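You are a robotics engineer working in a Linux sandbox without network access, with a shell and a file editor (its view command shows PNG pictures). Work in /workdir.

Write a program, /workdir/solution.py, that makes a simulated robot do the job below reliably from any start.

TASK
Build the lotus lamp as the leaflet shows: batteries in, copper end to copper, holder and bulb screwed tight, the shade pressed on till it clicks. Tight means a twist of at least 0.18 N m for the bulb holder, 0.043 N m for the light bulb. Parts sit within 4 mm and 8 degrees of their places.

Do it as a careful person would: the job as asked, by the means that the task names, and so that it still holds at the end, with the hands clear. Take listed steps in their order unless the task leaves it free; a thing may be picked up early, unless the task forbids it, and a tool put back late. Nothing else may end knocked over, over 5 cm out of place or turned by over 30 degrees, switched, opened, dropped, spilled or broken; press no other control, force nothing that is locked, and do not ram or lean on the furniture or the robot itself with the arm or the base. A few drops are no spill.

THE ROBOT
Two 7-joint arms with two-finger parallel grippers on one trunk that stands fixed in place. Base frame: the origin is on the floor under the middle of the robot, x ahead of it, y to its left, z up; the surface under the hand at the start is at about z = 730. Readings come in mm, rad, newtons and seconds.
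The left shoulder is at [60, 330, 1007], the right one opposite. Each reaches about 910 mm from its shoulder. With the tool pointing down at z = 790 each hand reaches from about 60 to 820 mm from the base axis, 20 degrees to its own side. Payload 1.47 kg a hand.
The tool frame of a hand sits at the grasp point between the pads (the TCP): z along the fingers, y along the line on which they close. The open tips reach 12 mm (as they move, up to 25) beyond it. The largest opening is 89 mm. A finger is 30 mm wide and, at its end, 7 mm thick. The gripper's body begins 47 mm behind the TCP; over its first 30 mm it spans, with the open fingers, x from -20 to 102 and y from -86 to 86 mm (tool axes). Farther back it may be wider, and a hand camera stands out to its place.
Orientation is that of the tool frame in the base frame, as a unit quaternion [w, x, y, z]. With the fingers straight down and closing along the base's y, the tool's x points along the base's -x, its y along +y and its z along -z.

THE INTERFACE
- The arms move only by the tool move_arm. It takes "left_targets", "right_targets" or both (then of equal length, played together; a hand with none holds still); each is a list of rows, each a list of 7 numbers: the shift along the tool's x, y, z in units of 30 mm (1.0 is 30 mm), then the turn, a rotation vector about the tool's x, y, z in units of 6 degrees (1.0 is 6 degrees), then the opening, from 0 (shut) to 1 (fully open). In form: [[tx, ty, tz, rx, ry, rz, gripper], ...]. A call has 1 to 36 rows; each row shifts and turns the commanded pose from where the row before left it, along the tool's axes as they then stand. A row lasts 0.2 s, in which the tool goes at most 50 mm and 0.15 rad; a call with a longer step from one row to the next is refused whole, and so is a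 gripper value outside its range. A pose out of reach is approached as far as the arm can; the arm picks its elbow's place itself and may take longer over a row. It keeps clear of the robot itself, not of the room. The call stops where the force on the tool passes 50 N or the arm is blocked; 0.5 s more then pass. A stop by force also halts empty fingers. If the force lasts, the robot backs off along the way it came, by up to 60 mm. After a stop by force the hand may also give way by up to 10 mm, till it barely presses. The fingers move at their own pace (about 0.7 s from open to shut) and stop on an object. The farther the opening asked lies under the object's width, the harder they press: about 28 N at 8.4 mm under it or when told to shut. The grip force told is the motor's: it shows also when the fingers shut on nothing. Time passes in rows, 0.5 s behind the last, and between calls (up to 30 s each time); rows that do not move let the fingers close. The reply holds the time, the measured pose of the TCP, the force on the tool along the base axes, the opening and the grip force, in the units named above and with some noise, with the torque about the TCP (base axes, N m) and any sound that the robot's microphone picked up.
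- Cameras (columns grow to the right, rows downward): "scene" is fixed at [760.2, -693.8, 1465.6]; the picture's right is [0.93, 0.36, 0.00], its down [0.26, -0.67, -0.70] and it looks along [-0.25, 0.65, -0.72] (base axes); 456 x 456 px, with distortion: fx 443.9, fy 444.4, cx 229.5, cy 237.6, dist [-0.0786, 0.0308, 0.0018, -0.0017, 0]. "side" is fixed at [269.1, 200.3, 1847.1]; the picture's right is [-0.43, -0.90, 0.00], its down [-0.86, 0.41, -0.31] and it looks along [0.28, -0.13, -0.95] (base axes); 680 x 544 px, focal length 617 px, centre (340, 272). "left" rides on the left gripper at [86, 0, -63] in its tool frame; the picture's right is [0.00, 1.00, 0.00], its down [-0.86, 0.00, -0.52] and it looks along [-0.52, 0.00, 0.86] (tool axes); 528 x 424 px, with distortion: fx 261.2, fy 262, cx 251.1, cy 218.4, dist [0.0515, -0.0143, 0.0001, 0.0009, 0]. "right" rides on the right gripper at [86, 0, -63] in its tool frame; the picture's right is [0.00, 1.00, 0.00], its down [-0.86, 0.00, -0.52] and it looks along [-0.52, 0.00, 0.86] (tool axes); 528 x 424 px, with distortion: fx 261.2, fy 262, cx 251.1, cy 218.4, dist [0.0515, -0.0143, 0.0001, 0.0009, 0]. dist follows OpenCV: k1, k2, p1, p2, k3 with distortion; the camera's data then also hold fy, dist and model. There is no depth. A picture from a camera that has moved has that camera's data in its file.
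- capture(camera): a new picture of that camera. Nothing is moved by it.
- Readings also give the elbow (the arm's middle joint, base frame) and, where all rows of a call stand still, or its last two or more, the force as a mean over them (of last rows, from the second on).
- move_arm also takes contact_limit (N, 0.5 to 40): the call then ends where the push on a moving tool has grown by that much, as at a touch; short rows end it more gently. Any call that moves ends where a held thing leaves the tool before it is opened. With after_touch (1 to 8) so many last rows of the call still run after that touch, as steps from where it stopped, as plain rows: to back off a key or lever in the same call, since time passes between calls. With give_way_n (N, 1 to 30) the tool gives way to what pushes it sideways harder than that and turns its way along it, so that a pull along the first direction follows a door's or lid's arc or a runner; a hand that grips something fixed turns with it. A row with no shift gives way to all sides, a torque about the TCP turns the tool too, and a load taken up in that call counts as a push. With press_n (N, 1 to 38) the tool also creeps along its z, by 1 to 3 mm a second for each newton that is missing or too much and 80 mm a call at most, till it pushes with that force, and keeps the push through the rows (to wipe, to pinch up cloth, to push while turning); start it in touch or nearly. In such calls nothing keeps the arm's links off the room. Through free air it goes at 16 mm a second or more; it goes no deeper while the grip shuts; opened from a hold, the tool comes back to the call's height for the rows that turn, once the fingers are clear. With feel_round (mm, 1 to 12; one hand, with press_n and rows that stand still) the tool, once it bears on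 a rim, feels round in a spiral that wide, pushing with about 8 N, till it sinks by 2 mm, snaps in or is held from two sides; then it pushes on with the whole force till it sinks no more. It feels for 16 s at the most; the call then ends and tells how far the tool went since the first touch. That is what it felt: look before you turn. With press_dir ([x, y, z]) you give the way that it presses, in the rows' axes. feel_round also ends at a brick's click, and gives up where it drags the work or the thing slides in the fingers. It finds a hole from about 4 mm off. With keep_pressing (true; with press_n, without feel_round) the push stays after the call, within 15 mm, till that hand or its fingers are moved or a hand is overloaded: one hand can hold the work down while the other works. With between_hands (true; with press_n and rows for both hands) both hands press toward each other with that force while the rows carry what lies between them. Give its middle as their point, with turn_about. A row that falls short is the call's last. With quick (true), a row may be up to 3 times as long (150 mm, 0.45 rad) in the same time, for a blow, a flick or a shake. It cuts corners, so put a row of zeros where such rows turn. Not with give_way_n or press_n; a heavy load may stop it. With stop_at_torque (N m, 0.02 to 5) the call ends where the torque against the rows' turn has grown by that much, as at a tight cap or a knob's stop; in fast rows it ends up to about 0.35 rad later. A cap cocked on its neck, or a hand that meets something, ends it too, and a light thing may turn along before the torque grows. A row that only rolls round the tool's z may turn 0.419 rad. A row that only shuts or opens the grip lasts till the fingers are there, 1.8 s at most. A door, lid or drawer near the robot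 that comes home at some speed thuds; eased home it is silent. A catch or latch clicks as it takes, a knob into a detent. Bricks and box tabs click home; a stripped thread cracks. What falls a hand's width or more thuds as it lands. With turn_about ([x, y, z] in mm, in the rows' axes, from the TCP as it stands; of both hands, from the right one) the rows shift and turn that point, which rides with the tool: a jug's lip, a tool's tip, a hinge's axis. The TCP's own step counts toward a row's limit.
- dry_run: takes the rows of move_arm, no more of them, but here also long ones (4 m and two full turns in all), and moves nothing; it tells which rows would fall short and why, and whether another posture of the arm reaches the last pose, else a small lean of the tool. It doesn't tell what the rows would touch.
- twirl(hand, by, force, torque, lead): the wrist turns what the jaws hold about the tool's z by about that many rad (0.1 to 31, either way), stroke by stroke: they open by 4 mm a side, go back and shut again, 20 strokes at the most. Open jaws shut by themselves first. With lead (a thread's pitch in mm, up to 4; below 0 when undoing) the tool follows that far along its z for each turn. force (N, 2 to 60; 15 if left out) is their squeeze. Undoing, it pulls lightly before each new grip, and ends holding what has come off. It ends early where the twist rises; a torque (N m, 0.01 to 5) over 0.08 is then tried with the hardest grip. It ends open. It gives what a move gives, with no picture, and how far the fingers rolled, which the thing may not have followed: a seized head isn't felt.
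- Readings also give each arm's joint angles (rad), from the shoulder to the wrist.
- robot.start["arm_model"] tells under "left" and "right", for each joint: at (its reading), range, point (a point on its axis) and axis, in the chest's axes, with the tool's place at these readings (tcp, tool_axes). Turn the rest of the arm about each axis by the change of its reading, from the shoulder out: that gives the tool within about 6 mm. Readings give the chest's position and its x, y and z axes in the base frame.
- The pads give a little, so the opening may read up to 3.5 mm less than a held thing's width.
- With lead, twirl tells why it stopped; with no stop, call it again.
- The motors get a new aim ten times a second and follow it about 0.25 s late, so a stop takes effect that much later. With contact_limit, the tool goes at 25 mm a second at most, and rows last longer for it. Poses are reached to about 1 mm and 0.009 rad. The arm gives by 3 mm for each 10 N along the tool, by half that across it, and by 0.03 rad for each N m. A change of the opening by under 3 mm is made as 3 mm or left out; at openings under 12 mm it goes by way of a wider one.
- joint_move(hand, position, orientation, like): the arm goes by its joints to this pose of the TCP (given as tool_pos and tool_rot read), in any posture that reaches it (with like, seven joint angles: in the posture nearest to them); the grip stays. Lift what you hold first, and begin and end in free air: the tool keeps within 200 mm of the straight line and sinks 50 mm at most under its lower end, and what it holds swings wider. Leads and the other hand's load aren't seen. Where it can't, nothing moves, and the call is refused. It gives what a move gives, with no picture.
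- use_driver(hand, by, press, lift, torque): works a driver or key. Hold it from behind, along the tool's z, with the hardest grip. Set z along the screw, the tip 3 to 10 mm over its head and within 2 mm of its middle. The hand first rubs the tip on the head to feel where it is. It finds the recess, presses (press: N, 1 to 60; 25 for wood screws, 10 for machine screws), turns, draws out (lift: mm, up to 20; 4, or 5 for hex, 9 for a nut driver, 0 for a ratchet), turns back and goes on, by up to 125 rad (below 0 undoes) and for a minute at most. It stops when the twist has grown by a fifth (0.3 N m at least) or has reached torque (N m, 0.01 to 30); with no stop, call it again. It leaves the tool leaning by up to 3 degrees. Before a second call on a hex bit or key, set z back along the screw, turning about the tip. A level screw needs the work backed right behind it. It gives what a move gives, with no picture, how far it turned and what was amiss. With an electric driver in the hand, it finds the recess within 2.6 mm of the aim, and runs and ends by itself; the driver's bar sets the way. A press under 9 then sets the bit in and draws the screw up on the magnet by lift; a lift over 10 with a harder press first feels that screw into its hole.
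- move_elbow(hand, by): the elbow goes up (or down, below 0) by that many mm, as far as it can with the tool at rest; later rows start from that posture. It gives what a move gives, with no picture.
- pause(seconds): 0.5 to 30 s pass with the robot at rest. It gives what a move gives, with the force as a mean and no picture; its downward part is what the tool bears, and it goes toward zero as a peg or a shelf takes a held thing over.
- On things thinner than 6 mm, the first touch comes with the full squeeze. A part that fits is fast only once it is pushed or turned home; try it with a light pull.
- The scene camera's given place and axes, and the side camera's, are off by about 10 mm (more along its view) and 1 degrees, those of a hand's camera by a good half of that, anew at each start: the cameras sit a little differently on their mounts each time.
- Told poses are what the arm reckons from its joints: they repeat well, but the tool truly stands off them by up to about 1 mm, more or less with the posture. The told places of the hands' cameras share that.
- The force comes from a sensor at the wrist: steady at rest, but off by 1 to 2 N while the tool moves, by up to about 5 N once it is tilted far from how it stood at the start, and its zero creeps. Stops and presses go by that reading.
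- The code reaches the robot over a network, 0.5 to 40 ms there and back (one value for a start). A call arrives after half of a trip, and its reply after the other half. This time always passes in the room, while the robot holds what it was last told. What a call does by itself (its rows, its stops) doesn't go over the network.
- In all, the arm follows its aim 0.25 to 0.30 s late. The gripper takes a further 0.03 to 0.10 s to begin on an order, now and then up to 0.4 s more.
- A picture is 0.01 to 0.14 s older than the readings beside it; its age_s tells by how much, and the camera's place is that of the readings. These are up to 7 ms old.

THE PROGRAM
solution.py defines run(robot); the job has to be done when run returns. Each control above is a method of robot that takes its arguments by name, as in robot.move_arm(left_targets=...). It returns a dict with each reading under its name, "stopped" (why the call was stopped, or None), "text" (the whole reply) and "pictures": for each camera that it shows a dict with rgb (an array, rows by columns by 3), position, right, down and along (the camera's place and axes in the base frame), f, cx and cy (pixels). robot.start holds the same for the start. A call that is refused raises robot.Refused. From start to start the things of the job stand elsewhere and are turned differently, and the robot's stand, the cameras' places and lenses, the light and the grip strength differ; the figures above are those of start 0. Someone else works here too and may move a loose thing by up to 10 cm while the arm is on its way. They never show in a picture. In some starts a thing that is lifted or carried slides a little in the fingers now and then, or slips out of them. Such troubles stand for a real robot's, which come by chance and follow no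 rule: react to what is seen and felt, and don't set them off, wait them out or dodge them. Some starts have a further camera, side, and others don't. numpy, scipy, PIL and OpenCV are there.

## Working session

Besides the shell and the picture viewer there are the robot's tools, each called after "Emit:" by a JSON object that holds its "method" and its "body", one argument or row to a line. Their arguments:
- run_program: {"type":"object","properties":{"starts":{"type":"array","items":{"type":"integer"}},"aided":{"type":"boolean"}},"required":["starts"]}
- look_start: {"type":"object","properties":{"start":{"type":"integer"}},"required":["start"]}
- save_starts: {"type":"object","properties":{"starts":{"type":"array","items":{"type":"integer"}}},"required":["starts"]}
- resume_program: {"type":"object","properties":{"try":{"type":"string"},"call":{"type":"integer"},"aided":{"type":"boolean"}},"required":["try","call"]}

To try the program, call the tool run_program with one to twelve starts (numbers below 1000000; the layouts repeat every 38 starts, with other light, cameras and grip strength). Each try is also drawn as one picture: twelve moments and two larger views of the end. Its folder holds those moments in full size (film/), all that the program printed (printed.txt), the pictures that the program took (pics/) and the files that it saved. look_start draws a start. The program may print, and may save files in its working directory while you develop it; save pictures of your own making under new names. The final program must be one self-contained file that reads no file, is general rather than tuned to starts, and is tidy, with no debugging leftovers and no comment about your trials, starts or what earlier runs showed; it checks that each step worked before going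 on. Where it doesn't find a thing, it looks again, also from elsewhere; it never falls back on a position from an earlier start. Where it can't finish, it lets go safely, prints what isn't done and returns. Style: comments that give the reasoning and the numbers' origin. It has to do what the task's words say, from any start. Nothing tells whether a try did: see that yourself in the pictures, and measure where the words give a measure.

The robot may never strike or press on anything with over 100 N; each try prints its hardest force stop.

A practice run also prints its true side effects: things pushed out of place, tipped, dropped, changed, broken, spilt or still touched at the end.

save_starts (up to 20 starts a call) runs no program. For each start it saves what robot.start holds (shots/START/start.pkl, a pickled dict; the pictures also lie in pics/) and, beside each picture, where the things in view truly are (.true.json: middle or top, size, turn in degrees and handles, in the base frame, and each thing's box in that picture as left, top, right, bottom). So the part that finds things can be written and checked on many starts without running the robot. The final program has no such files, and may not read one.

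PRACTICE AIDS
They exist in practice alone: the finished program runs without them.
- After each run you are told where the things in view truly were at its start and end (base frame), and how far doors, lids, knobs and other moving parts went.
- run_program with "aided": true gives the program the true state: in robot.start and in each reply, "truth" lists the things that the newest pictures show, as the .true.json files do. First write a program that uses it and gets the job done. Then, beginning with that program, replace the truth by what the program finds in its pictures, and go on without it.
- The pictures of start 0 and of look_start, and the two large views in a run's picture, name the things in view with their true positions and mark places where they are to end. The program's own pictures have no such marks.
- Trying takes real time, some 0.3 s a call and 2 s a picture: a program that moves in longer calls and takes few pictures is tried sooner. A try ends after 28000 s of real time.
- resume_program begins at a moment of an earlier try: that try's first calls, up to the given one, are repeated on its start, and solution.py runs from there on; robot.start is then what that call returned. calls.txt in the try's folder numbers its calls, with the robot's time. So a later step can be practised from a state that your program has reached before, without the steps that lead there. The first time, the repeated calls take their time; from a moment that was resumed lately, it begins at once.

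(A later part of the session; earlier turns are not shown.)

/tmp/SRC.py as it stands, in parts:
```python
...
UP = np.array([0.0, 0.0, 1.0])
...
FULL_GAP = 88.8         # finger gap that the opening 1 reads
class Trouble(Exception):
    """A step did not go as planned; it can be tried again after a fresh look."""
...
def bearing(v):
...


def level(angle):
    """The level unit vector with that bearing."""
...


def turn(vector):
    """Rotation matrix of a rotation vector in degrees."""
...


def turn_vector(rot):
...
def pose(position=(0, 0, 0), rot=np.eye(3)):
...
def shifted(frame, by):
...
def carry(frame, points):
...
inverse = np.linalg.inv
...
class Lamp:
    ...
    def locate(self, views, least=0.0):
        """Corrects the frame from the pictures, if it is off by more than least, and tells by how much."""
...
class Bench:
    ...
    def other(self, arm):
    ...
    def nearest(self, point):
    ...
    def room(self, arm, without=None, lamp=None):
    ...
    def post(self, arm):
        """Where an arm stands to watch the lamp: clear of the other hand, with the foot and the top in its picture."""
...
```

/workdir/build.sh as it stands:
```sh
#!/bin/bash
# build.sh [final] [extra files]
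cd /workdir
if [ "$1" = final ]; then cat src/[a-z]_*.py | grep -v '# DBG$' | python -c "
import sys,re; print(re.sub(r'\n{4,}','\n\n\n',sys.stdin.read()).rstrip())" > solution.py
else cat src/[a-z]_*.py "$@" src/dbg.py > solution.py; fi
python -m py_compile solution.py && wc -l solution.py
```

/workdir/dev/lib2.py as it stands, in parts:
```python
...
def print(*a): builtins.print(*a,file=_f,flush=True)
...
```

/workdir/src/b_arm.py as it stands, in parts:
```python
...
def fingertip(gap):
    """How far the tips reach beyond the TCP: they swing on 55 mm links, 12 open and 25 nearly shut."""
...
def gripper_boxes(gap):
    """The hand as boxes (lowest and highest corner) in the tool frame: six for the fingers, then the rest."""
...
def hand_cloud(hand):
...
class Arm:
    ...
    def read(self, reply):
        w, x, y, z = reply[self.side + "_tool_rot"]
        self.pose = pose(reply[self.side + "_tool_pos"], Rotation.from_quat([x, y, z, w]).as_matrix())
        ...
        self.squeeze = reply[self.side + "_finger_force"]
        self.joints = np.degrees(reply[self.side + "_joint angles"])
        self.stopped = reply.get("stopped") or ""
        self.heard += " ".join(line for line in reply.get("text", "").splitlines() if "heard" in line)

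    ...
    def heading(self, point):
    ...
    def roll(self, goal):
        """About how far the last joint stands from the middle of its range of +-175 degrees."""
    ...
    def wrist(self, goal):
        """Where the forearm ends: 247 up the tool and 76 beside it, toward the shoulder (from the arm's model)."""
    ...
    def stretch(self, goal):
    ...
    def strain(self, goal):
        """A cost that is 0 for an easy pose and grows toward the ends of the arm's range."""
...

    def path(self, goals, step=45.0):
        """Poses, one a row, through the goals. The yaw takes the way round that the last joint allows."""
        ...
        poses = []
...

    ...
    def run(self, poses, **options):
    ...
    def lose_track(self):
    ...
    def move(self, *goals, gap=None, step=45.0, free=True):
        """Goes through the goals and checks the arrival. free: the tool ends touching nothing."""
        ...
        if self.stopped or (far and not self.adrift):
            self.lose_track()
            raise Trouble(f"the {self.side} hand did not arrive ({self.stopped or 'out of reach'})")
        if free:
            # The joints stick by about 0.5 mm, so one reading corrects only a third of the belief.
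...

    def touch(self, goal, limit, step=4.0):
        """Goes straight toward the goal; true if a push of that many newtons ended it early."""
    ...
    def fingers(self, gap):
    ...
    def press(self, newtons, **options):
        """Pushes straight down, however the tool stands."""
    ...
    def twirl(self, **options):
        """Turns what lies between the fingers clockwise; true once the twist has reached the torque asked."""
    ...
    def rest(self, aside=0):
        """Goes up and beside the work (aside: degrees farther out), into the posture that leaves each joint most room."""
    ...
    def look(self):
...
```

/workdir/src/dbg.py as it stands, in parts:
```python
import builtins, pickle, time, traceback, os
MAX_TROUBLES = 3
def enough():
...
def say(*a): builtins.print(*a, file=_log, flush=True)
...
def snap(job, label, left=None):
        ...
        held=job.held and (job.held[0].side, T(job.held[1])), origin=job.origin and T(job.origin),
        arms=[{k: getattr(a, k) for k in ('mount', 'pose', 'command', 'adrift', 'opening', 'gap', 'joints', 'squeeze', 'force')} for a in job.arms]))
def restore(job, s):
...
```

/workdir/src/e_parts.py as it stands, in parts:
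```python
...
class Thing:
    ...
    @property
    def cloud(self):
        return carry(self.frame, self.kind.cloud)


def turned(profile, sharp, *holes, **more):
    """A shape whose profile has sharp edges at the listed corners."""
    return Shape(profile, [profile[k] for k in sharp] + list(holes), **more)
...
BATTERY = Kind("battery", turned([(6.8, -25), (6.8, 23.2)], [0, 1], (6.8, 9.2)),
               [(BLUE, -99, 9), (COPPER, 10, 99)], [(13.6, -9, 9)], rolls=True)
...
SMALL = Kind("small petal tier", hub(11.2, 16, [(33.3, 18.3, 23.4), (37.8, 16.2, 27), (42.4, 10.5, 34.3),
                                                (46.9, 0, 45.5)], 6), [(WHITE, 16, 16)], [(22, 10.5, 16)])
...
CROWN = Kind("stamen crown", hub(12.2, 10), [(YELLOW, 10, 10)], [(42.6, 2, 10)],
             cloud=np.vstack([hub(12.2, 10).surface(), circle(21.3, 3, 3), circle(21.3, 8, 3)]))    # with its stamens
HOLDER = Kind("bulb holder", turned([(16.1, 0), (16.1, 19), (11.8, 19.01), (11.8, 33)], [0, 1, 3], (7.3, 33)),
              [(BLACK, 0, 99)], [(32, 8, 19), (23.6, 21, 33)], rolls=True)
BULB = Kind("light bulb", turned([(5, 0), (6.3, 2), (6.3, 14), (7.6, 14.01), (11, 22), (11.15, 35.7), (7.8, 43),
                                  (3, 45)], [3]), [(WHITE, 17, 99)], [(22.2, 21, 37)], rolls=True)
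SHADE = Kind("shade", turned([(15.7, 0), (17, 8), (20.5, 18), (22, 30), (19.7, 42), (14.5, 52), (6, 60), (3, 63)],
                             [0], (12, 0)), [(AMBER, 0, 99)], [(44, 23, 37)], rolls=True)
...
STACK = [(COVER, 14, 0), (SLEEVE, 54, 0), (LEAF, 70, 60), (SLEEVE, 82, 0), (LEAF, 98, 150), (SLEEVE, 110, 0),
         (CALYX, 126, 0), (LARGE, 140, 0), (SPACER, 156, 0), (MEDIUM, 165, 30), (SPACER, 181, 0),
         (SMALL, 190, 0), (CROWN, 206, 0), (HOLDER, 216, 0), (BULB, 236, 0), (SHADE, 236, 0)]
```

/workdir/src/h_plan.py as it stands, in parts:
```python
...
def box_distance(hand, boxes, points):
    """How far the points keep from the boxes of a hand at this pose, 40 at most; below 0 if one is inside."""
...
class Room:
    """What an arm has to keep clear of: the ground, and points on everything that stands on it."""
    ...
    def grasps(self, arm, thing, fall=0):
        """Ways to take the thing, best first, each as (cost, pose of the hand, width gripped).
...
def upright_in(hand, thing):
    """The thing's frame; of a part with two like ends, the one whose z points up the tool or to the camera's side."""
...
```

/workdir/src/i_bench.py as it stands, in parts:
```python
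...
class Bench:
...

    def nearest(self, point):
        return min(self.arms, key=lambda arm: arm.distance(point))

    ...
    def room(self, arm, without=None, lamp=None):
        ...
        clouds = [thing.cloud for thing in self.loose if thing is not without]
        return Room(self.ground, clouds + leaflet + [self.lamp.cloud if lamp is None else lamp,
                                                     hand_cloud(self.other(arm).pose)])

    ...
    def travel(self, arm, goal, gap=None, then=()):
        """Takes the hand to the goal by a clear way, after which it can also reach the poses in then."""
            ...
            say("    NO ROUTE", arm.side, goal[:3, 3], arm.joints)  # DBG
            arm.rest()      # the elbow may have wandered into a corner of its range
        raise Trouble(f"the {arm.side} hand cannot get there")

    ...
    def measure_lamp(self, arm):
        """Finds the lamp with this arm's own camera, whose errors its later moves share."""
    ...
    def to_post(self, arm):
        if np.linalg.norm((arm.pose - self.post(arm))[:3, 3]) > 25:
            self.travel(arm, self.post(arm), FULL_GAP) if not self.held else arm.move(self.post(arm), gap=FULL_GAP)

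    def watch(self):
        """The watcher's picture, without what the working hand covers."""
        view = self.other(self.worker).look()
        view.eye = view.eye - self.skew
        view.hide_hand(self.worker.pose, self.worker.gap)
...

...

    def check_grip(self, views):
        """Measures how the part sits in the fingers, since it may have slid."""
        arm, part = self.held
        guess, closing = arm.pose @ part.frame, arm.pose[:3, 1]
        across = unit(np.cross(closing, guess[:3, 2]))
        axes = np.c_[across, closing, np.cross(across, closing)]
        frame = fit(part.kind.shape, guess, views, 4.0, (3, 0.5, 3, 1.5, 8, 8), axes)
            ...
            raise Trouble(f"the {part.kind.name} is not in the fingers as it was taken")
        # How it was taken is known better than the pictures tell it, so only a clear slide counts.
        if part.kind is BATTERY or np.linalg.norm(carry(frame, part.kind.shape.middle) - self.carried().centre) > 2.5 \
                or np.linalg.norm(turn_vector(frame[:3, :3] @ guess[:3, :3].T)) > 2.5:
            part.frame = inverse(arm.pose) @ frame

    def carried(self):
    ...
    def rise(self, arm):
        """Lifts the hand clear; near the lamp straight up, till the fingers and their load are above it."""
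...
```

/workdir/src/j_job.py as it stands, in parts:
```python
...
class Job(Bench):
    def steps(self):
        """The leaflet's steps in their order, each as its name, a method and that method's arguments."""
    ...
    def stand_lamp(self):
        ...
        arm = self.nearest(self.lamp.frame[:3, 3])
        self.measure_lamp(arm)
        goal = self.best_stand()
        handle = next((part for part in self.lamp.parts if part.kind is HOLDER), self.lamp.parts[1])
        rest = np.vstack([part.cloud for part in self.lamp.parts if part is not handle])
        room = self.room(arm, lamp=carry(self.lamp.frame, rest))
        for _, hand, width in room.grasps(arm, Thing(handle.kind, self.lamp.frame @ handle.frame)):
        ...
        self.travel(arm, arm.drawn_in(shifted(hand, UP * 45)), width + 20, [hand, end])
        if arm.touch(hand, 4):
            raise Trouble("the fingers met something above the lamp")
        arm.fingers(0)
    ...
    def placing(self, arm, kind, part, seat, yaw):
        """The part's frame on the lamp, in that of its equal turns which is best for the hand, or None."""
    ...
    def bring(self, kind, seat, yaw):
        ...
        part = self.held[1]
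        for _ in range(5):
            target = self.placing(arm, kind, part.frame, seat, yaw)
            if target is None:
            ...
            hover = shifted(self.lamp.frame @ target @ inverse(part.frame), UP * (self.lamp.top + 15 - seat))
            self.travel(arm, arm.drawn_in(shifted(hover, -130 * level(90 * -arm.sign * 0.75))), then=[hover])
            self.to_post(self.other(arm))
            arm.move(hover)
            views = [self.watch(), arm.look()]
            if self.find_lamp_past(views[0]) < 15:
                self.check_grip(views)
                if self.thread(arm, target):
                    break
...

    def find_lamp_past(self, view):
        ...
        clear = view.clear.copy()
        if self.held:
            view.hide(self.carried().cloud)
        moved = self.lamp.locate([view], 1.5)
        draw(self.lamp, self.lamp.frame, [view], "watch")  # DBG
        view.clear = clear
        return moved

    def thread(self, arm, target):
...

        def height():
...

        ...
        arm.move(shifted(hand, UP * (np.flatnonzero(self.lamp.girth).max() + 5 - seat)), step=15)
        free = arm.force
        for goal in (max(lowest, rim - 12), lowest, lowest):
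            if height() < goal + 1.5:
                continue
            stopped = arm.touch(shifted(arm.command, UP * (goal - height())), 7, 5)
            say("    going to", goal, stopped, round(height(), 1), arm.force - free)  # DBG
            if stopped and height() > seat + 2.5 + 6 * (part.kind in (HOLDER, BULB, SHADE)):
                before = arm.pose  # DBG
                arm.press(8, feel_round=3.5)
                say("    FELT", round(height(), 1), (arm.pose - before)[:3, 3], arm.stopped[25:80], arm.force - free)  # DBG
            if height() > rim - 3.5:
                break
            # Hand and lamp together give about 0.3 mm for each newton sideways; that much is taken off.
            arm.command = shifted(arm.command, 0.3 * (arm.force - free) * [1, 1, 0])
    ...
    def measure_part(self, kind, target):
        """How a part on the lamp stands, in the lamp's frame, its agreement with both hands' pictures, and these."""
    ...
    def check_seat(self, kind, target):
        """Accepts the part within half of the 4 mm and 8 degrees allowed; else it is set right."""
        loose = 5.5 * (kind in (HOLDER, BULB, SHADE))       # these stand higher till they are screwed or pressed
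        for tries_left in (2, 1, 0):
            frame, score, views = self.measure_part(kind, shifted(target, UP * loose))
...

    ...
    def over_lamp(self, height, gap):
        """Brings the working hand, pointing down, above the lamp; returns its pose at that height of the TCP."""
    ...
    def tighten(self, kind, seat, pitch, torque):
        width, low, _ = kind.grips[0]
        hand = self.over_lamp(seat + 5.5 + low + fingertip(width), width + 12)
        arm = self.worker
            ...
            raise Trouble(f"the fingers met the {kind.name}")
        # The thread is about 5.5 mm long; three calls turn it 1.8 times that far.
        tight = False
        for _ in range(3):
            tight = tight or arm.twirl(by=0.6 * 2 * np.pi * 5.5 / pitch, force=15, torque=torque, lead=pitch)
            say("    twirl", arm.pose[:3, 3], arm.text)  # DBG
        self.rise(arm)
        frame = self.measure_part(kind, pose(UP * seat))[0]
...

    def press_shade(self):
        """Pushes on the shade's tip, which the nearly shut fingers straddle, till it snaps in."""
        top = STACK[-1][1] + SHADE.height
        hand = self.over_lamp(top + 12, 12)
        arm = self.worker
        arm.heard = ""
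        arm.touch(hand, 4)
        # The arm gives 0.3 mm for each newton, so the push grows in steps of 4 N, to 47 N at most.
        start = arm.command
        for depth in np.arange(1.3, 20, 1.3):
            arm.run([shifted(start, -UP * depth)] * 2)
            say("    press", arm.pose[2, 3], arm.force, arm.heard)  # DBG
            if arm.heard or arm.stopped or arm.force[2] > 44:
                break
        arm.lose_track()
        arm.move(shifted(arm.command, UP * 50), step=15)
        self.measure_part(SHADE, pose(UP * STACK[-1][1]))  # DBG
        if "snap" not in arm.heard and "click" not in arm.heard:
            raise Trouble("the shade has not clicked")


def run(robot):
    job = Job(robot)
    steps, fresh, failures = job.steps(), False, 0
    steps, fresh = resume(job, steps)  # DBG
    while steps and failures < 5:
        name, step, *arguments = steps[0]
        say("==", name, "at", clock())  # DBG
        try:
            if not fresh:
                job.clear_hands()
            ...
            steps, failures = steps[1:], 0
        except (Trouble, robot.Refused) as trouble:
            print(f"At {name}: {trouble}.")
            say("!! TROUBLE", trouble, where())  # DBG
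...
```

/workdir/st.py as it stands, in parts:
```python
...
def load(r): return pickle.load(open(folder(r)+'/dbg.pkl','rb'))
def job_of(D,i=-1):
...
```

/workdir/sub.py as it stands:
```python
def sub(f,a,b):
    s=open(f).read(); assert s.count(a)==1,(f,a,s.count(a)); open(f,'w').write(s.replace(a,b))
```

```bash
cd /workdir && cat > t25.py <<'EOF'
from st import *
D=load('033')
for i in (2,4,6,7):
    s=D['states'][i]
    j=job_of(D,i); name,step,kind,seat,yaw=j.steps()[-s['left']]
    th=next(t for t in j.loose if t.kind is kind); arm=j.nearest(th.centre); o=j.other(arm); o.pose=j.post(o)
    fall = max(0, 170 - seat) / (2.5 if kind.period else 4)
    print(name, th.centre, 'yaw', bearing(th.frame[:3,0]), 'heading', arm.heading(th.centre), 'lamp yaw',bearing(j.lamp.frame[:3,0]))
    for g in itertools.islice(j.room(arm,th).grasps(arm,th,fall),14):
        part=inverse(g[1])@upright_in(g[1],th); t=j.placing(arm,kind,part,seat,yaw)
        info=[]
        for spin in np.arange(0,360,kind.period):
            target = pose(UP * seat, turn(UP * (90 + yaw + spin))); hand = j.lamp.frame @ target @ inverse(part); high = shifted(hand, UP * (j.lamp.top + 15 - seat))
            info.append((round(arm.stretch(high)),round(arm.roll(high)),round(float(arm.strain(high)),1),round(float(box_distance(high,gripper_boxes(26),hand_cloud(o.pose))))))
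        print('  cost %.1f'%g[0],'lean %.0f'%np.degrees(np.arctan2(part[0,2],-part[2,2])),'side %.0f'%bearing(th.frame[:3,:3].T@g[1][:3,0]),'roll %.0f'%arm.roll(g[1]),'stretch %.0f'%arm.stretch(g[1]),t is not None,info[:3])
EOF
python t25.py
```

```text
the leaf pair at 70 mm [ 667.53 -178.67  740.73] yaw 11.768823193273576 heading 13.98694101919755 lamp yaw -46.66531387940861
  cost 39.9 lean -40 side 90 roll 87 stretch 577 True [(389, 145, 13.5, 40), (673, -34, inf, 40)]
  cost 40.4 lean -0 side 0 roll -2 stretch 550 True [(534, 56, 0.0, 40), (534, -124, 5.1, 40)]
  cost 43.0 lean -40 side 83 roll 80 stretch 597 True [(403, 138, 7.2, 40), (663, -41, inf, 40)]
  cost 43.8 lean -40 side 97 roll 94 stretch 557 True [(376, 152, 21.6, 40), (685, -27, inf, 40)]
  cost 51.7 lean -0 side 0 roll -2 stretch 551 True [(510, 56, 0.0, 40), (558, -124, 5.1, 40)]
  cost 52.4 lean -0 side 0 roll -2 stretch 550 True [(558, 56, 0.0, 40), (511, -124, 5.2, 40)]
  cost 52.6 lean -10 side 0 roll -2 stretch 598 True [(562, 55, 0.0, 40), (508, -124, 5.1, 40)]
  cost 52.7 lean 10 side 0 roll -2 stretch 504 True [(508, 56, 0.0, 40), (562, -125, 5.2, 40)]
  cost 53.0 lean -0 side -7 roll -9 stretch 550 True [(534, 49, 0.0, 40), (534, -131, 6.2, 40)]
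  cost 53.7 lean -0 side 0 roll -2 stretch 545 True [(531, 56, 0.0, 40), (536, -125, 5.2, 40)]
  cost 55.5 lean -0 side 7 roll 5 stretch 550 True [(534, 63, 0.0, 40), (534, -117, 4.1, 40)]
  cost 56.9 lean 20 side 0 roll -3 stretch 473 True [(486, 56, 0.0, 40), (583, -124, 5.1, 40)]
  cost 57.0 lean 20 side 7 roll 4 stretch 473 True [(495, 63, 0.0, 40), (574, -117, 4.1, 40)]
  cost 57.0 lean 20 side -7 roll -10 stretch 473 True [(478, 49, 0.0, 40), (591, -131, 6.2, 40)]
the leaf pair at 98 mm [657.   -90.21 739.55] yaw 22.65598813209773 heading 21.883424902629248 lamp yaw -47.6444930693141
  cost 35.2 lean -0 side -0 roll 1 stretch 617 True [(532, 145, 13.0, 40), (532, -35, 0.0, 40)]
  cost 40.5 lean 10 side -0 roll 0 stretch 570 True [(571, 145, 13.3, 40), (493, -35, 0.0, 40)]
  cost 44.3 lean 20 side -0 roll 0 stretch 534 True [(602, 145, 13.4, 40), (462, -35, 0.0, 40)]
  cost 44.4 lean 20 side -7 roll -7 stretch 534 True [(596, 138, 7.1, 40), (468, -42, 0.0, 40)]
  cost 44.6 lean 20 side 7 roll 7 stretch 535 True [(607, 152, 23.0, 40), (456, -28, 0.0, 40)]
  cost 46.2 lean 10 side -7 roll -7 stretch 575 True [(565, 138, 7.2, 40), (501, -42, 0.0, 40)]
  cost 46.3 lean -0 side -0 roll 1 stretch 617 True [(516, 145, 13.2, 40), (549, -35, 0.0, 40)]
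  cost 46.4 lean -40 side 97 roll 100 stretch 606 True [(453, -117, 4.1, 40), (616, 61, 4.7, -23)]
  cost 47.1 lean 0 side -0 roll 0 stretch 619 True [(549, 145, 12.7, 40), (516, -35, 0.0, 40)]
  cost 47.7 lean -0 side -7 roll -6 stretch 617 True [(532, 138, 7.2, 40), (532, -42, 0.0, 40)]
  cost 47.7 lean -0 side 7 roll 8 stretch 617 True [(532, 152, 21.0, 40), (532, -28, 0.0, 40)]
  cost 48.3 lean 20 side -0 roll 0 stretch 528 True [(606, 145, 15.0, 40), (458, -35, 0.0, 40)]
  cost 48.4 lean 20 side -7 roll -7 stretch 529 True [(599, 138, 7.2, 40), (465, -42, 0.0, 40)]
  cost 48.4 lean -0 side -0 roll 1 stretch 612 True [(535, 145, 13.3, 40), (528, -36, 0.0, 40)]
the calyx at 126 mm [471.58 347.27 744.41] yaw 29.218385528299155 heading 2.4020507144244876 lamp yaw -47.6444930693141
  cost 22.9 lean 0 side -30 roll -3 stretch 327 True [(446, 47, 0.0, 40), (446, 119, 4.3, 40), (446, -169, inf, 40)]
  cost 23.0 lean 0 side -20 roll 7 stretch 327 True [(446, 57, 0.0, 40), (446, 129, 5.8, 40), (446, -159, 29.6, 40)]
  cost 23.2 lean 0 side -40 roll -13 stretch 327 True [(446, 37, 0.0, 40), (446, 109, 2.8, 40), (446, -179, inf, 40)]
  cost 23.2 lean 0 side -10 roll 17 stretch 327 True [(446, 67, 0.0, 40), (446, 139, 7.3, 40), (446, -149, 18.1, 40)]
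  cost 23.4 lean 0 side -50 roll -23 stretch 327 True [(446, 27, 0.0, 40), (446, 99, 1.3, 40), (446, 171, inf, 40)]
  cost 23.5 lean 0 side -0 roll 27 stretch 327 True [(446, 77, 0.0, 40), (446, 149, 17.6, 40), (446, -139, 7.4, 40)]
  cost 23.7 lean 0 side -60 roll -33 stretch 327 True [(446, 17, 0.0, 40), (446, 89, 0.0, 40), (446, 161, 31.4, 40)]
  cost 23.7 lean 0 side 10 roll 37 stretch 327 True [(446, 87, 0.0, 40), (446, 159, 29.1, 40), (446, -129, 5.9, 40)]
  cost 23.9 lean -0 side -70 roll -43 stretch 327 True [(446, 7, 0.0, 40), (446, 79, 0.0, 40), (446, 151, 19.9, 40)]
  cost 24.0 lean 0 side 20 roll 47 stretch 327 True [(446, 97, 1.0, 40), (446, 169, inf, 40), (446, -119, 4.4, 40)]
  cost 24.2 lean 0 side -30 roll -3 stretch 322 True [(444, 47, 0.0, 40), (449, 119, 4.4, 40), (451, -169, inf, 40)]
  cost 24.2 lean 0 side -80 roll -53 stretch 327 True [(446, -3, 0.0, 40), (446, 69, 0.0, 40), (446, 141, 8.4, 40)]
  cost 24.2 lean 0 side -20 roll 7 stretch 322 True [(444, 57, 0.0, 40), (449, 129, 5.9, 40), (450, -159, 29.9, 40)]
  cost 24.2 lean -0 side 30 roll 57 stretch 327 True [(446, 107, 2.5, 40), (446, 179, inf, 40), (446, -109, 2.9, 40)]
the large petal tier at 140 mm [660.37 480.66 745.04] yaw -2.5838166792176454 heading 14.087023471653598 lamp yaw -47.864202011256225
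  cost 17.3 lean 0 side 20 roll 3 stretch 542 True [(449, 97, 1.0, 40), (449, 157, 26.8, 40), (449, -143, 11.2, 40)]
  cost 17.4 lean 0 side 10 roll -7 stretch 542 True [(449, 87, 0.0, 40), (449, 147, 15.3, 40), (449, -153, 22.7, 40)]
  cost 17.5 lean 0 side 30 roll 13 stretch 542 True [(449, 107, 2.5, 40), (449, 167, 38.3, 40), (449, -133, 6.5, 40)]
  cost 17.6 lean 0 side 0 roll -17 stretch 542 True [(449, 77, 0.0, 40), (449, 137, 7.0, 40), (449, -163, 34.2, 40)]
  cost 17.8 lean 0 side 40 roll 23 stretch 542 True [(449, 117, 4.0, 40), (449, 177, inf, 40), (449, -123, 5.0, 40)]
  cost 17.9 lean 0 side -10 roll -27 stretch 542 True [(449, 67, 0.0, 40), (449, 127, 5.5, 40), (449, -173, inf, 40)]
  cost 18.0 lean -0 side 50 roll 33 stretch 542 True [(449, 127, 5.5, 40), (449, -173, inf, 40), (449, -113, 3.5, 40)]
  cost 18.1 lean 0 side -20 roll -37 stretch 542 True [(449, 57, 0.0, 40), (449, 117, 4.0, 40), (449, 177, inf, 40)]
  cost 18.3 lean -0 side 60 roll 43 stretch 542 True [(449, 137, 7.0, 40), (449, -163, 34.2, 40), (449, -103, 2.0, 40)]
  cost 18.4 lean 0 side -30 roll -47 stretch 542 True [(449, 47, 0.0, 40), (449, 107, 2.5, 40), (449, 167, 38.3, 40)]
  cost 18.5 lean 0 side 20 roll 3 stretch 547 True [(449, 96, 0.9, 40), (446, 156, 26.5, 40), (446, -143, 10.8, 40)]
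  cost 18.5 lean -0 side 70 roll 53 stretch 542 True [(449, 147, 15.3, 40), (449, -153, 22.7, 40), (449, -93, 0.5, 40)]
  cost 18.6 lean 0 side 10 roll -7 stretch 537 True [(449, 87, 0.0, 40), (453, 147, 15.7, 40), (453, -154, 23.1, 40)]
  cost 18.6 lean 0 side -40 roll -57 stretch 542 True [(449, 37, 0.0, 40), (449, 97, 1.0, 40), (449, 157, 26.8, 40)]
```

```bash
cd /workdir && cat > /tmp/e1.py <<'EOF'
from sub import sub
B,H,I,J,E='src/b_arm.py','src/h_plan.py','src/i_bench.py','src/j_job.py','src/e_parts.py'
# the other arm's forearm as an obstacle
sub(B,'''        self.joints = np.degrees(reply[self.side + "_joint angles"])
''','''        self.joints = np.degrees(reply[self.side + "_joint angles"])
        self.elbow = np.array(reply[self.side + "_elbow"])
''')
sub(B,'''    def path(self, goals, step=45.0):''','''    def cloud(self):
        """Points on the hand and round the forearm, which is about 110 thick, as they stand."""
        line = np.linspace(self.wrist(self.pose), self.elbow, 10)
        return np.vstack([hand_cloud(self.pose)] + [line + 55 * way for way in np.r_[np.eye(3), -np.eye(3)]])

    def path(self, goals, step=45.0):''')
sub(I,'''        return Room(self.ground, clouds + leaflet + [self.lamp.cloud if lamp is None else lamp,
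                                                     hand_cloud(self.other(arm).pose)])''',
'''        return Room(self.ground, clouds + leaflet + [self.other(arm).cloud(), self.lamp.cloud if lamp is None else lamp])''')
sub(I,'''        if self.held:
            cloud = self.held[1].cloud
            boxes = np.concatenate([boxes, [[cloud.min(0), cloud.max(0)]]])
        for _ in range(2):
''','''        if self.held and self.held[0] is arm:
            cloud = self.held[1].cloud
            boxes = np.concatenate([boxes, [[cloud.min(0), cloud.max(0)]]])
        # The elbow may have wandered into a corner of its range, or the other arm may be in the way.
        for remedy in (arm.rest, lambda: self.other(arm).rest(28), lambda: None):
''')
sub(I,'''            arm.rest()      # the elbow may have wandered into a corner of its range
''','''            remedy()
''')
sub(I,'''            self.travel(arm, self.post(arm), FULL_GAP) if not self.held else arm.move(self.post(arm), gap=FULL_GAP)
''','''            self.travel(arm, self.post(arm), FULL_GAP)
''')
sub(I,'''            self.to_post(self.other(arm))
            self.measure_lamp(arm)
            self.worker = arm
''','''            self.measure_lamp(arm)
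            self.worker = arm
            self.travel(arm, self.post(arm), FULL_GAP)
            self.to_post(self.other(arm))
''')
EOF
grep -n "take_over\|to_post\|make_way\|\.watch()" src/*.py
```

```text
src/i_bench.py:97:    def make_way(self, arm, point):
src/i_bench.py:107:        self.make_way(arm, point)
src/i_bench.py:128:    def take_over(self, arm):
src/i_bench.py:132:            self.to_post(self.other(arm))
src/i_bench.py:135:            seen = self.lamp.match(self.lamp.frame, [self.watch()], 5.0, (30, 30, 2, 0.03, 0.03, 5))[1]
src/i_bench.py:141:    def to_post(self, arm):
src/i_bench.py:178:            self.take_over(arm)
src/i_bench.py:187:                    self.take_over(arm)
src/j_job.py:109:            self.make_way(arm, self.lamp.frame[:3, 3])
src/j_job.py:222:            self.to_post(self.other(arm))
src/j_job.py:224:            views = [self.watch(), arm.look()]
src/j_job.py:271:        self.find_lamp_past(self.watch())
src/j_job.py:281:        self.take_over(self.worker or self.nearest(self.lamp.frame[:3, 3]))
src/j_job.py:282:        views = [self.watch(), self.worker.look()]
src/j_job.py:321:            self.take_over(self.other(arm))
src/j_job.py:332:        self.take_over(self.worker or self.nearest(self.lamp.frame[:3, 3]))
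src/j_job.py:337:            self.to_post(self.other(arm))
src/j_job.py:339:            if self.find_lamp_past(self.watch()) < 2:
```

```bash
cd /workdir && cat > /tmp/e1.py <<'EOF'
from sub import sub
B,H,I,J,E='src/b_arm.py','src/h_plan.py','src/i_bench.py','src/j_job.py','src/e_parts.py'
sub(B,'''        self.joints = np.degrees(reply[self.side + "_joint angles"])
''','''        self.joints = np.degrees(reply[self.side + "_joint angles"])
        self.elbow = np.array(reply[self.side + "_elbow"])
''')
sub(B,'''    def path(self, goals, step=45.0):''','''    def cloud(self):
        """Points on the hand and round the forearm, which is about 110 thick, as they stand."""
        line = np.linspace(self.wrist(self.pose), self.elbow, 10)
        return np.vstack([hand_cloud(self.pose)] + [line + 55 * way for way in np.r_[np.eye(3), -np.eye(3)]])

    def path(self, goals, step=45.0):''')
sub(I,'''        return Room(self.ground, clouds + leaflet + [self.lamp.cloud if lamp is None else lamp,
                                                     hand_cloud(self.other(arm).pose)])''',
'''        clouds += [self.other(arm).cloud(), self.lamp.cloud if lamp is None else lamp]
        return Room(self.ground, clouds + leaflet)''')
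sub(I,'''        if self.held:
            cloud = self.held[1].cloud
            boxes = np.concatenate([boxes, [[cloud.min(0), cloud.max(0)]]])
        for _ in range(2):
''','''        if self.holds(arm):
            cloud = self.held[1].cloud
            boxes = np.concatenate([boxes, [[cloud.min(0), cloud.max(0)]]])
        for attempt in range(3):
''')
sub(I,'''            arm.rest()      # the elbow may have wandered into a corner of its range
''','''            # The elbow may have wandered into a corner of its range, or the other arm may be in the way.
            if attempt == 0:
                arm.rest()
            elif not self.holds(self.other(arm)):
                self.other(arm).rest(28)
''')
sub(I,'''    def nearest(self, point):''','''    def holds(self, arm):
        return self.held is not None and self.held[0] is arm

    def nearest(self, point):''')
sub(I,'''            self.travel(arm, self.post(arm), FULL_GAP) if not self.held else arm.move(self.post(arm), gap=FULL_GAP)
''','''            self.travel(arm, self.post(arm), FULL_GAP)
''')
sub(I,'''        view = self.other(self.worker).look()
''','''        self.to_post(self.other(self.worker))
        view = self.other(self.worker).look()
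''')
sub(I,'''    def check_grip(self, views):
        """Measures how the part sits in the fingers, since it may have slid."""''','''    def check_grip(self, views, least=0.0):
        """Measures how the part sits in the fingers, since it may have slid; a slide under least mm is ignored."""''')
sub(I,'''        # How it was taken is known better than the pictures tell it, so only a clear slide counts.
        if part.kind is BATTERY or np.linalg.norm(carry(frame, part.kind.shape.middle) - self.carried().centre) > 2.5 \\
                or np.linalg.norm(turn_vector(frame[:3, :3] @ guess[:3, :3].T)) > 2.5:
            part.frame = inverse(arm.pose) @ frame
''','''        if np.linalg.norm(Thing(part.kind, frame).cloud - self.carried().cloud, axis=1).max() > least:
            say("    ACCEPTED")  # DBG
            part.frame = inverse(arm.pose) @ frame
''')
sub(I,'''        arm, part = self.held
        if arm.gap > 5:
''','''        arm, part = self.held
        arm.fingers(0)
        if arm.gap > 5:
''')
sub(E,'''(SMALL, 190, 0), (CROWN, 206, 0), (HOLDER, 216, 0), (BULB, 236, 0), (SHADE, 236, 0)]
''','''(SMALL, 190, 0), (CROWN, 206, 0), (HOLDER, 216, 0), (BULB, 236, 0), (SHADE, 236, 0)]
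# These stand higher by so much till they are screwed or pressed home.
PROUD = {HOLDER: 4.5, BULB: 6.0, SHADE: 1.2}
''')
sub(J,'''        if arm.touch(hand, 4):
            raise Trouble("the fingers met something above the lamp")''','''        if self.lamp.locate([arm.look()], 5) > 5:
            raise Trouble("the lamp has been moved")
        if arm.touch(hand, 4):
            raise Trouble("the fingers met something above the lamp")''')
sub(J,'''(2.5 if kind.period else 4)''','''(2 if kind.period else 4)''')
sub(J,'''        for _ in range(5):
            target = self.placing''','''        arm.heard = ""
        # How it was taken is known better than pictures tell it, so at first only a clear slide counts.
        for least in (4.5, 4.5, 0, 0, 0):
            target = self.placing''')
sub(J,'''shifted(hover, -130 * level(90 * -arm.sign * 0.75))''','''shifted(hover, 130 * level(68 * arm.sign))''')
sub(J,'''self.check_grip(views)
''','''self.check_grip(views, least)
''')
sub(J,'''        free = arm.force
        for goal in (max(lowest, rim - 12), lowest, lowest):
            if height() < goal + 1.5:
                continue
            stopped = arm.touch(shifted(arm.command, UP * (goal - height())), 7, 5)
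            say("    going to", goal, stopped, round(height(), 1), arm.force - free)  # DBG
            if stopped and height() > seat + 2.5 + 6 * (part.kind in (HOLDER, BULB, SHADE)):
                before = arm.pose  # DBG
                arm.press(8, feel_round=3.5)
                say("    FELT", round(height(), 1), (arm.pose - before)[:3, 3], arm.stopped[25:80], arm.force - free)  # DBG
            if height() > rim - 3.5:
                break
''','''        free, home = arm.force, seat + PROUD.get(part.kind, 0) + 2.5
        for goal in (max(lowest, rim - 12), lowest, lowest):
            if height() < goal + 1.5:
                continue
            stopped = arm.touch(shifted(arm.command, UP * (goal - height())), 7, 5)
            say("    going to", goal, stopped, round(height(), 1), arm.force - free)  # DBG
            if stopped and height() > home:
                before = arm.pose  # DBG
                arm.press(8, feel_round=3.5)
                say("    FELT", round(height(), 1), (arm.pose - before)[:3, 3], arm.stopped[25:80], arm.force - free)  # DBG
            if height() > rim - 3.5 or (stopped and height() < home):
                break
''')
sub(J,'''        loose = 5.5 * (kind in (HOLDER, BULB, SHADE))       # these stand higher till they are screwed or pressed
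''','''        loose = PROUD.get(kind, 0)
''')
sub(J,'''seat + 5.5 + low + fingertip(width)''','''seat + PROUD[kind] + low + fingertip(width)''')
sub(J,'''        # The thread is about 5.5 mm long; three calls turn it 1.8 times that far.
        tight = False
        for _ in range(3):
            tight = tight or arm.twirl(by=0.6 * 2 * np.pi * 5.5 / pitch, force=15, torque=torque, lead=pitch)
            say("    twirl", arm.pose[:3, 3], arm.text)  # DBG
''','''        # Three calls turn it twice as far as its thread is long.
        tight = any(arm.twirl(by=4.5 * PROUD[kind] / pitch, force=15, torque=torque, lead=pitch) for _ in range(3))
''')
sub(B,'''        self.lose_track()
        self.opening = min(1.0, self.gap / FULL_GAP)
''','''        say("    twirl", self.pose[:3, 3], self.text)  # DBG
        self.lose_track()
        self.opening = min(1.0, self.gap / FULL_GAP)
''')
a=open(J).read(); i=a.index('    def press_shade'); k=a.index('def run(robot)')
a=a[:i]+'''    def press_shade(self):
        """Pushes on the shade's tip, which the nearly shut fingers straddle, till it clicks in."""
        def clicked():
            return any(sound in arm.heard for arm in self.arms for sound in ("snap", "click"))

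        if clicked():
            return
        hand = self.over_lamp(STACK[-1][1] + SHADE.height + 12, 12)
        arm = self.worker
        arm.touch(hand, 4)
        # The stretched arm gives 0.3 to 0.6 mm for each newton, so steps of 2 mm reach 44 N, under the stop at 50.
        start, free = arm.command, arm.force[2]
        for depth in range(2, 32, 2):
            arm.run([shifted(start, -UP * depth)] * 2)
            say("    press", arm.pose[2, 3], arm.force, arm.heard)  # DBG
            if clicked() or arm.stopped or arm.force[2] - free > 42:
                break
        if arm.stopped:
            arm.lose_track()
        # The fingers open only once the push is off.
        arm.run([start] * 3)
        arm.lose_track()
        arm.fingers(50)
        self.rise(arm)
        self.measure_part(SHADE, pose(UP * STACK[-1][1]))  # DBG
        if not clicked():
            raise Trouble("the shade has not clicked")


'''+a[k:]
open(J,'w').write(a)
sub(J,'''        arm.heard = ""
        # How''','''        for each in self.arms:
            each.heard = ""
        # How''')
sub(J,'''        except (Trouble, robot.Refused) as trouble:
            print(f"At {name}''','''        except failing as trouble:
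            print(f"At {name}''')
sub(J,'''    except (Trouble, robot.Refused) as trouble:
        print(f"At the end''','''    except failing as trouble:
        print(f"At the end''')
sub(J,'''    job = Job(robot)
''','''    job = Job(robot)
    failing = (Trouble, robot.Refused, ValueError, IndexError, cv2.error)      # the last three from senseless pictures
''')
sub('src/dbg.py','MAX_TROUBLES = 3','MAX_TROUBLES = 6')
EOF
python - <<'EOF'
import sys; sys.path.insert(0,'/workdir'); exec(open('/tmp/e1.py').read())
EOF
./build.sh; grep -n "elbow" src/dbg.py; sed -i "s/for k in ('mount', 'pose', 'command', 'adrift', 'opening', 'gap', 'joints', 'squeeze', 'force')/for k in ('mount', 'pose', 'command', 'adrift', 'opening', 'gap', 'joints', 'squeeze', 'force', 'elbow', 'heard')/" src/dbg.py; ./build.sh; cat tab.py | head -30; cat lay.py | head -30
```

```text
1900 solution.py
17:    self.text = ' | '.join(l for l in reply.get('text', '').split('\n') if not any(k in l for k in ('tool_', 'elbow', 'joint', 'chest', 'finger_', 'wrist_', 'clock', 'mean force')))
1900 solution.py
import json,glob,collections,pickle
import numpy as np
T={}
for s in range(38):
    th={}
    for f in glob.glob(f'shots/{s}/pics/*.true.json'):
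        for t in json.load(open(f))['things']:
            th[(t['name'],tuple(t['centre']))]=t
    T[s]=list(th.values())
by=collections.defaultdict(list)
for s in T:
    for t in T[s]: by[t['name']].append((s,t))
for n,l in by.items():
    c=np.array([t['centre'] for s,t in l])
    print(n,len(l),c.min(0),c.max(0),set(tuple(t['size']) for s,t in l),collections.Counter(t['tilt'] for s,t in l), set(k for s,t in l for k in t))
for s in range(38):
    d=pickle.load(open(f'shots/{s}/start.pkl','rb'))
    f=[t for t in T[s] if t['name']=='lamp foot'][0]
    print(s,f['centre'],f['yaw'],f['foot_top_z'],d['left_tool_pos'],d['right_tool_pos'],d['chest position'],list(d['pictures']), d['pictures']['left']['f'],d['pictures']['left']['rgb'].shape, d['pictures']['right']['f'])
import json,glob,numpy as np,cv2
from geo import *
from mont import mont
ims=[]
for s in range(38):
    c=json.load(open(f'shots/{s}/pics/000_side.json')); im=cv2.imread(f'shots/{s}/pics/000_side.png')
    S=.2*1.0
    y,x=np.meshgrid(np.arange(750,-600,-1/S/1.25*1.0),np.arange(1000,200,-1/S/1.25*1.0))
    uv=proj(c,np.stack([x,y,0*x+736],-1).reshape(-1,3)).reshape(*x.shape,2).astype(np.float32)
    w=cv2.remap(im,uv[...,0],uv[...,1],cv2.INTER_LINEAR)
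    th={}
    for f in glob.glob(f'shots/{s}/pics/*.true.json'):
        for t in json.load(open(f))['things']: th[(t['name'],tuple(t['centre']))]=t
    P=lambda p:(int((750-p[1])*.25),int((1000-p[0])*.25))
    for t in th.values(): cv2.circle(w,P(t['centre']),max(2,int(t['size'][0]/8)),(0,0,255) if t['name']=='lamp foot' else (255,255,0),1)
    for sh in ((60,330),(60,-330)): cv2.circle(w,P(sh),int(640*.25),(0,255,255),1)
    ims.append(w)
mont(ims[:20],4,'tmp/a.png',1,list(range(20))); mont(ims[20:],4,'tmp/b.png',1,list(range(20,38)))
```

Emit:
{"method": "run_program", "body": {
  "starts": [101,102,103,104]
}}

```text
start 101: the program ran to its end; ended at 577 s after 327 calls; force stops 0; side effects: none; picture: runs/034_start101/film.png
truly, at the start (base frame, mm): lamp foot middle [553.0, 87.0, 844.0], turned -94.0 degrees; battery middle [440.0, -69.0, 743.0], turned -90.0 degrees; battery middle [440.0, -134.0, 743.0], turned -90.0 degrees; foot cover middle [672.0, -311.0, 756.0], turned 32.0 degrees; stem sleeve middle [491.0, -89.0, 744.0], turned -111.0 degrees; leaf pair middle [718.0, -111.0, 742.0], turned -146.0 degrees; stem sleeve middle [373.0, -106.0, 738.0], turned 95.0 degrees; leaf pair middle [600.0, -120.0, 743.0], turned -90.0 degrees; stem sleeve middle [375.0, -210.0, 738.0], turned -94.0 degrees; calyx middle [511.0, 363.0, 743.0], turned -93.0 degrees; large petal tier middle [666.0, 426.0, 752.0], turned 10.0 degrees; spacer middle [432.0, 380.0, 740.0], turned -93.0 degrees; medium petal tier middle [703.0, 244.0, 757.0], turned -19.0 degrees; spacer middle [447.0, 294.0, 740.0], turned 123.0 degrees; small petal tier middle [445.0, 544.0, 758.0], turned 23.0 degrees; stamen crown middle [512.0, 243.0, 741.0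], turned 43.0 degrees
truly, at the end (base frame, mm): lamp foot middle [438.0, 84.0, 844.0], turned -136.0 degrees; battery middle [442.0, -70.0, 743.0], turned -89.0 degrees; battery middle [441.0, -134.0, 743.0], turned -90.0 degrees; foot cover middle [672.0, -311.0, 756.0], turned 32.0 degrees; stem sleeve middle [492.0, -89.0, 744.0], turned -111.0 degrees; leaf pair middle [718.0, -111.0, 742.0], turned -146.0 degrees; stem sleeve middle [373.0, -106.0, 738.0], turned 95.0 degrees; leaf pair middle [601.0, -120.0, 743.0], turned -90.0 degrees; stem sleeve middle [375.0, -210.0, 738.0], turned -94.0 degrees; calyx middle [511.0, 363.0, 743.0], turned -93.0 degrees; large petal tier middle [666.0, 426.0, 752.0], turned 10.0 degrees; spacer middle [432.0, 380.0, 740.0], turned -93.0 degrees; medium petal tier middle [703.0, 244.0, 757.0], turned -19.0 degrees; spacer middle [447.0, 294.0, 740.0], turned 123.0 degrees; small petal tier middle [445.0, 544.0, 758.0], turned 23.0 degrees; stamen crown middle [512.0, 243.0, 741.0], turned 43.0 degrees
At the first battery: the battery has moved.
At the first battery: the battery has moved.
At the first battery: the battery has moved.
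At the first battery: the hand cannot reach the cradle with the battery.
At the first battery: there is no way to grip the battery.
Not done: the first battery, the second battery, the foot cover at 14 mm, the stem sleeve at 54 mm, the leaf pair at 70 mm, the stem sleeve at 82 mm, the leaf pair at 98 mm, the stem sleeve at 110 mm, the calyx at 126 mm, the large petal tier at 140 mm, the spacer at 156 mm, the medium petal tier at 165 mm, the spacer at 181 mm, the small petal tier at 190 mm, the stamen crown at 206 mm, the bulb holder at 216 mm, tightening the bulb holder, the light bulb at 236 mm, tightening the light bulb, the shade at 236 mm, pressing the shade home.

start 102: the program ran to its end; ended at 1100 s after 677 calls; force stops 0; side effects: none; picture: runs/034_start102/film.png
truly, at the start (base frame, mm): lamp foot middle [637.0, -14.0, 844.0], turned -178.0 degrees; battery middle [490.0, -169.0, 743.0], turned -90.0 degrees; battery middle [490.0, -234.0, 743.0], turned -90.0 degrees; foot cover middle [735.0, -411.0, 756.0], turned 164.0 degrees; stem sleeve middle [495.0, -270.0, 744.0], turned -39.0 degrees; leaf pair middle [529.0, -374.0, 743.0], turned 10.0 degrees; stem sleeve middle [494.0, -115.0, 738.0], turned -172.0 degrees; leaf pair middle [650.0, -220.0, 743.0], turned -90.0 degrees; stem sleeve middle [773.0, -295.0, 738.0], turned -172.0 degrees; calyx middle [576.0, 249.0, 743.0], turned -86.0 degrees; large petal tier middle [747.0, 436.0, 752.0], turned 163.0 degrees; spacer middle [589.0, 316.0, 740.0], turned 5.0 degrees; medium petal tier middle [706.0, 173.0, 757.0], turned 12.0 degrees; spacer middle [556.0, 120.0, 740.0], turned -72.0 degrees; small petal tier middle [492.0, 363.0, 758.0], turned -134.0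 degrees; stamen crown middle [426.0, 128.0, 735.0], turned 136.0 degrees
truly, at the end (base frame, mm): lamp foot middle [496.0, 11.0, 844.0], turned -145.0 degrees; battery middle [475.0, -3.0, 751.0], turned -146.0 degrees; battery middle [518.0, 24.0, 751.0], turned 35.0 degrees; foot cover middle [497.0, 10.0, 764.0], turned 49.0 degrees; stem sleeve middle [496.0, 11.0, 792.0], turned 67.0 degrees; leaf pair middle [496.0, 11.0, 807.0], turned -85.0 degrees; stem sleeve middle [495.0, 11.0, 848.0], turned -56.0 degrees; leaf pair middle [496.0, 11.0, 835.0], turned 4.0 degrees; stem sleeve middle [496.0, 11.0, 820.0], turned -78.0 degrees; calyx middle [492.0, 11.0, 863.0], turned 180.0 degrees; large petal tier middle [496.0, 11.0, 885.0], turned 34.0 degrees; spacer middle [496.0, 11.0, 890.0], turned -85.0 degrees; medium petal tier middle [496.0, 11.0, 915.0], turned -56.0 degrees; spacer middle [496.0, 10.0, 915.0], turned -135.0 degrees; small petal tier middle [496.0, 10.0, 942.0], turned 158.0 degrees; stamen crown middle [496.0, 10.0, 941.0], turned 40.0 degrees
The lamp is built.

start 103: the program ran to its end; ended at 692 s after 468 calls; force stops 1, the hardest at 50 N; side effects: none; picture: runs/034_start103/film.png
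truly, at the start (base frame, mm): lamp foot middle [629.0, 103.0, 844.0], turned -122.0 degrees; battery middle [566.0, -80.0, 743.0], turned -94.0 degrees; battery middle [561.0, -144.0, 743.0], turned -94.0 degrees; foot cover middle [819.0, -261.0, 756.0], turned -13.0 degrees; stem sleeve middle [667.0, -158.0, 744.0], turned -130.0 degrees; leaf pair middle [820.0, -98.0, 743.0], turned -119.0 degrees; stem sleeve middle [610.0, -27.0, 738.0], turned 178.0 degrees; leaf pair middle [721.0, -143.0, 743.0], turned -94.0 degrees; stem sleeve middle [476.0, -55.0, 738.0], turned 104.0 degrees; calyx middle [590.0, 359.0, 743.0], turned -87.0 degrees; large petal tier middle [814.0, 470.0, 747.0], turned -176.0 degrees; spacer middle [510.0, 339.0, 740.0], turned -171.0 degrees; medium petal tier middle [788.0, 314.0, 757.0], turned -77.0 degrees; spacer middle [695.0, 246.0, 740.0], turned 2.0 degrees; small petal tier middle [554.0, 532.0, 758.0], turned -101.0 degrees; stamen crown middle [678.0, 327.0, 741.0], turned 5.0 degrees
truly, at the end (base frame, mm): lamp foot middle [533.0, 29.0, 844.0], turned -150.0 degrees; battery middle [511.0, 17.0, 751.0], turned -150.0 degrees; battery middle [555.0, 41.0, 751.0], turned 30.0 degrees; foot cover middle [533.0, 28.0, 764.0], turned 127.0 degrees; stem sleeve middle [533.0, 29.0, 792.0], turned 104.0 degrees; leaf pair middle [533.0, 29.0, 807.0], turned -90.0 degrees; stem sleeve middle [610.0, -27.0, 738.0], turned 178.0 degrees; leaf pair middle [721.0, -143.0, 743.0], turned -95.0 degrees; stem sleeve middle [476.0, -55.0, 738.0], turned 104.0 degrees; calyx middle [590.0, 359.0, 743.0], turned -87.0 degrees; large petal tier middle [814.0, 470.0, 747.0], turned -176.0 degrees; spacer middle [510.0, 339.0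, 740.0], turned -171.0 degrees; medium petal tier middle [788.0, 314.0, 757.0], turned -77.0 degrees; spacer middle [695.0, 246.0, 740.0], turned 2.0 degrees; small petal tier middle [554.0, 532.0, 758.0], turned -101.0 degrees; stamen crown middle [678.0, 327.0, 741.0], turned 5.0 degrees
At the stem sleeve at 82 mm: the right hand finds no place to look from.
At the stem sleeve at 82 mm: the right hand finds no place to look from.
At the stem sleeve at 82 mm: the right hand finds no place to look from.
At the stem sleeve at 82 mm: the right hand finds no place to look from.
At the stem sleeve at 82 mm: the right hand finds no place to look from.
Not done: the stem sleeve at 82 mm, the leaf pair at 98 mm, the stem sleeve at 110 mm, the calyx at 126 mm, the large petal tier at 140 mm, the spacer at 156 mm, the medium petal tier at 165 mm, the spacer at 181 mm, the small petal tier at 190 mm, the stamen crown at 206 mm, the bulb holder at 216 mm, tightening the bulb holder, the light bulb at 236 mm, tightening the light bulb, the shade at 236 mm, pressing the shade home.

start 104: the program ran to its end; ended at 1470 s after 935 calls; force stops 0; side effects: none; picture: runs/034_start104/film.png
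truly, at the start (base frame, mm): lamp foot middle [500.0, 148.0, 844.0], turned -66.0 degrees; battery middle [397.0, -53.0, 743.0], turned -81.0 degrees; battery middle [406.0, -118.0, 743.0], turned -81.0 degrees; foot cover middle [675.0, -283.0, 755.0], turned -103.0 degrees; stem sleeve middle [327.0, -140.0, 738.0], turned -76.0 degrees; leaf pair middle [656.0, -35.0, 743.0], turned -95.0 degrees; stem sleeve middle [468.0, -43.0, 744.0], turned 35.0 degrees; leaf pair middle [562.0, -80.0, 743.0], turned -81.0 degrees; stem sleeve middle [436.0, -261.0, 744.0], turned -135.0 degrees; calyx middle [394.0, 431.0, 743.0], turned -10.0 degrees; large petal tier middle [582.0, 534.0, 752.0], turned 34.0 degrees; spacer middle [499.0, 406.0, 740.0], turned -180.0 degrees; medium petal tier middle [620.0, 320.0, 757.0], turned -93.0 degrees; spacer middle [515.0, 360.0, 740.0], turned 156.0 degrees; small petal tier middle [397.0, 572.0, 758.0], turned 79.0 degrees; stamen crown middle [332.0, 287.0, 741.0], turned -152.0 degrees
truly, at the end (base frame, mm): lamp foot middle [430.0, 92.0, 844.0], turned -136.0 degrees; battery middle [448.0, 109.0, 751.0], turned 44.0 degrees; battery middle [411.0, 75.0, 751.0], turned -136.0 degrees; foot cover middle [430.0, 92.0, 764.0], turned -60.0 degrees; stem sleeve middle [430.0, 91.0, 848.0], turned -7.0 degrees; leaf pair middle [430.0, 91.0, 807.0], turned -76.0 degrees; stem sleeve middle [430.0, 91.0, 820.0], turned 156.0 degrees; leaf pair middle [430.0, 91.0, 835.0], turned 17.0 degrees; stem sleeve middle [430.0, 91.0, 792.0], turned 41.0 degrees; calyx middle [429.0, 88.0, 863.0], turned -102.0 degrees; large petal tier middle [430.0, 92.0, 885.0], turned -75.0 degrees; spacer middle [430.0, 92.0, 915.0],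 turned 88.0 degrees; medium petal tier middle [430.0, 91.0, 915.0], turned -168.0 degrees; spacer middle [430.0, 92.0, 890.0], turned 70.0 degrees; small petal tier middle [430.0, 92.0, 942.0], turned -15.0 degrees; stamen crown middle [430.0, 92.0, 941.0], turned 82.0 degrees
At the first battery: the hand cannot reach the cradle with the battery.
At the foot cover at 14 mm: the foot cover has moved.
At the stamen crown at 206 mm: the left hand did not arrive (stopped in row 5 (left hand): the held thing left the tool; the commanded pose is now the measured one).
At the light bulb at 236 mm: the light bulb has moved.
At the light bulb at 236 mm: the light bulb has moved.
At the light bulb at 236 mm: the light bulb has moved.
```

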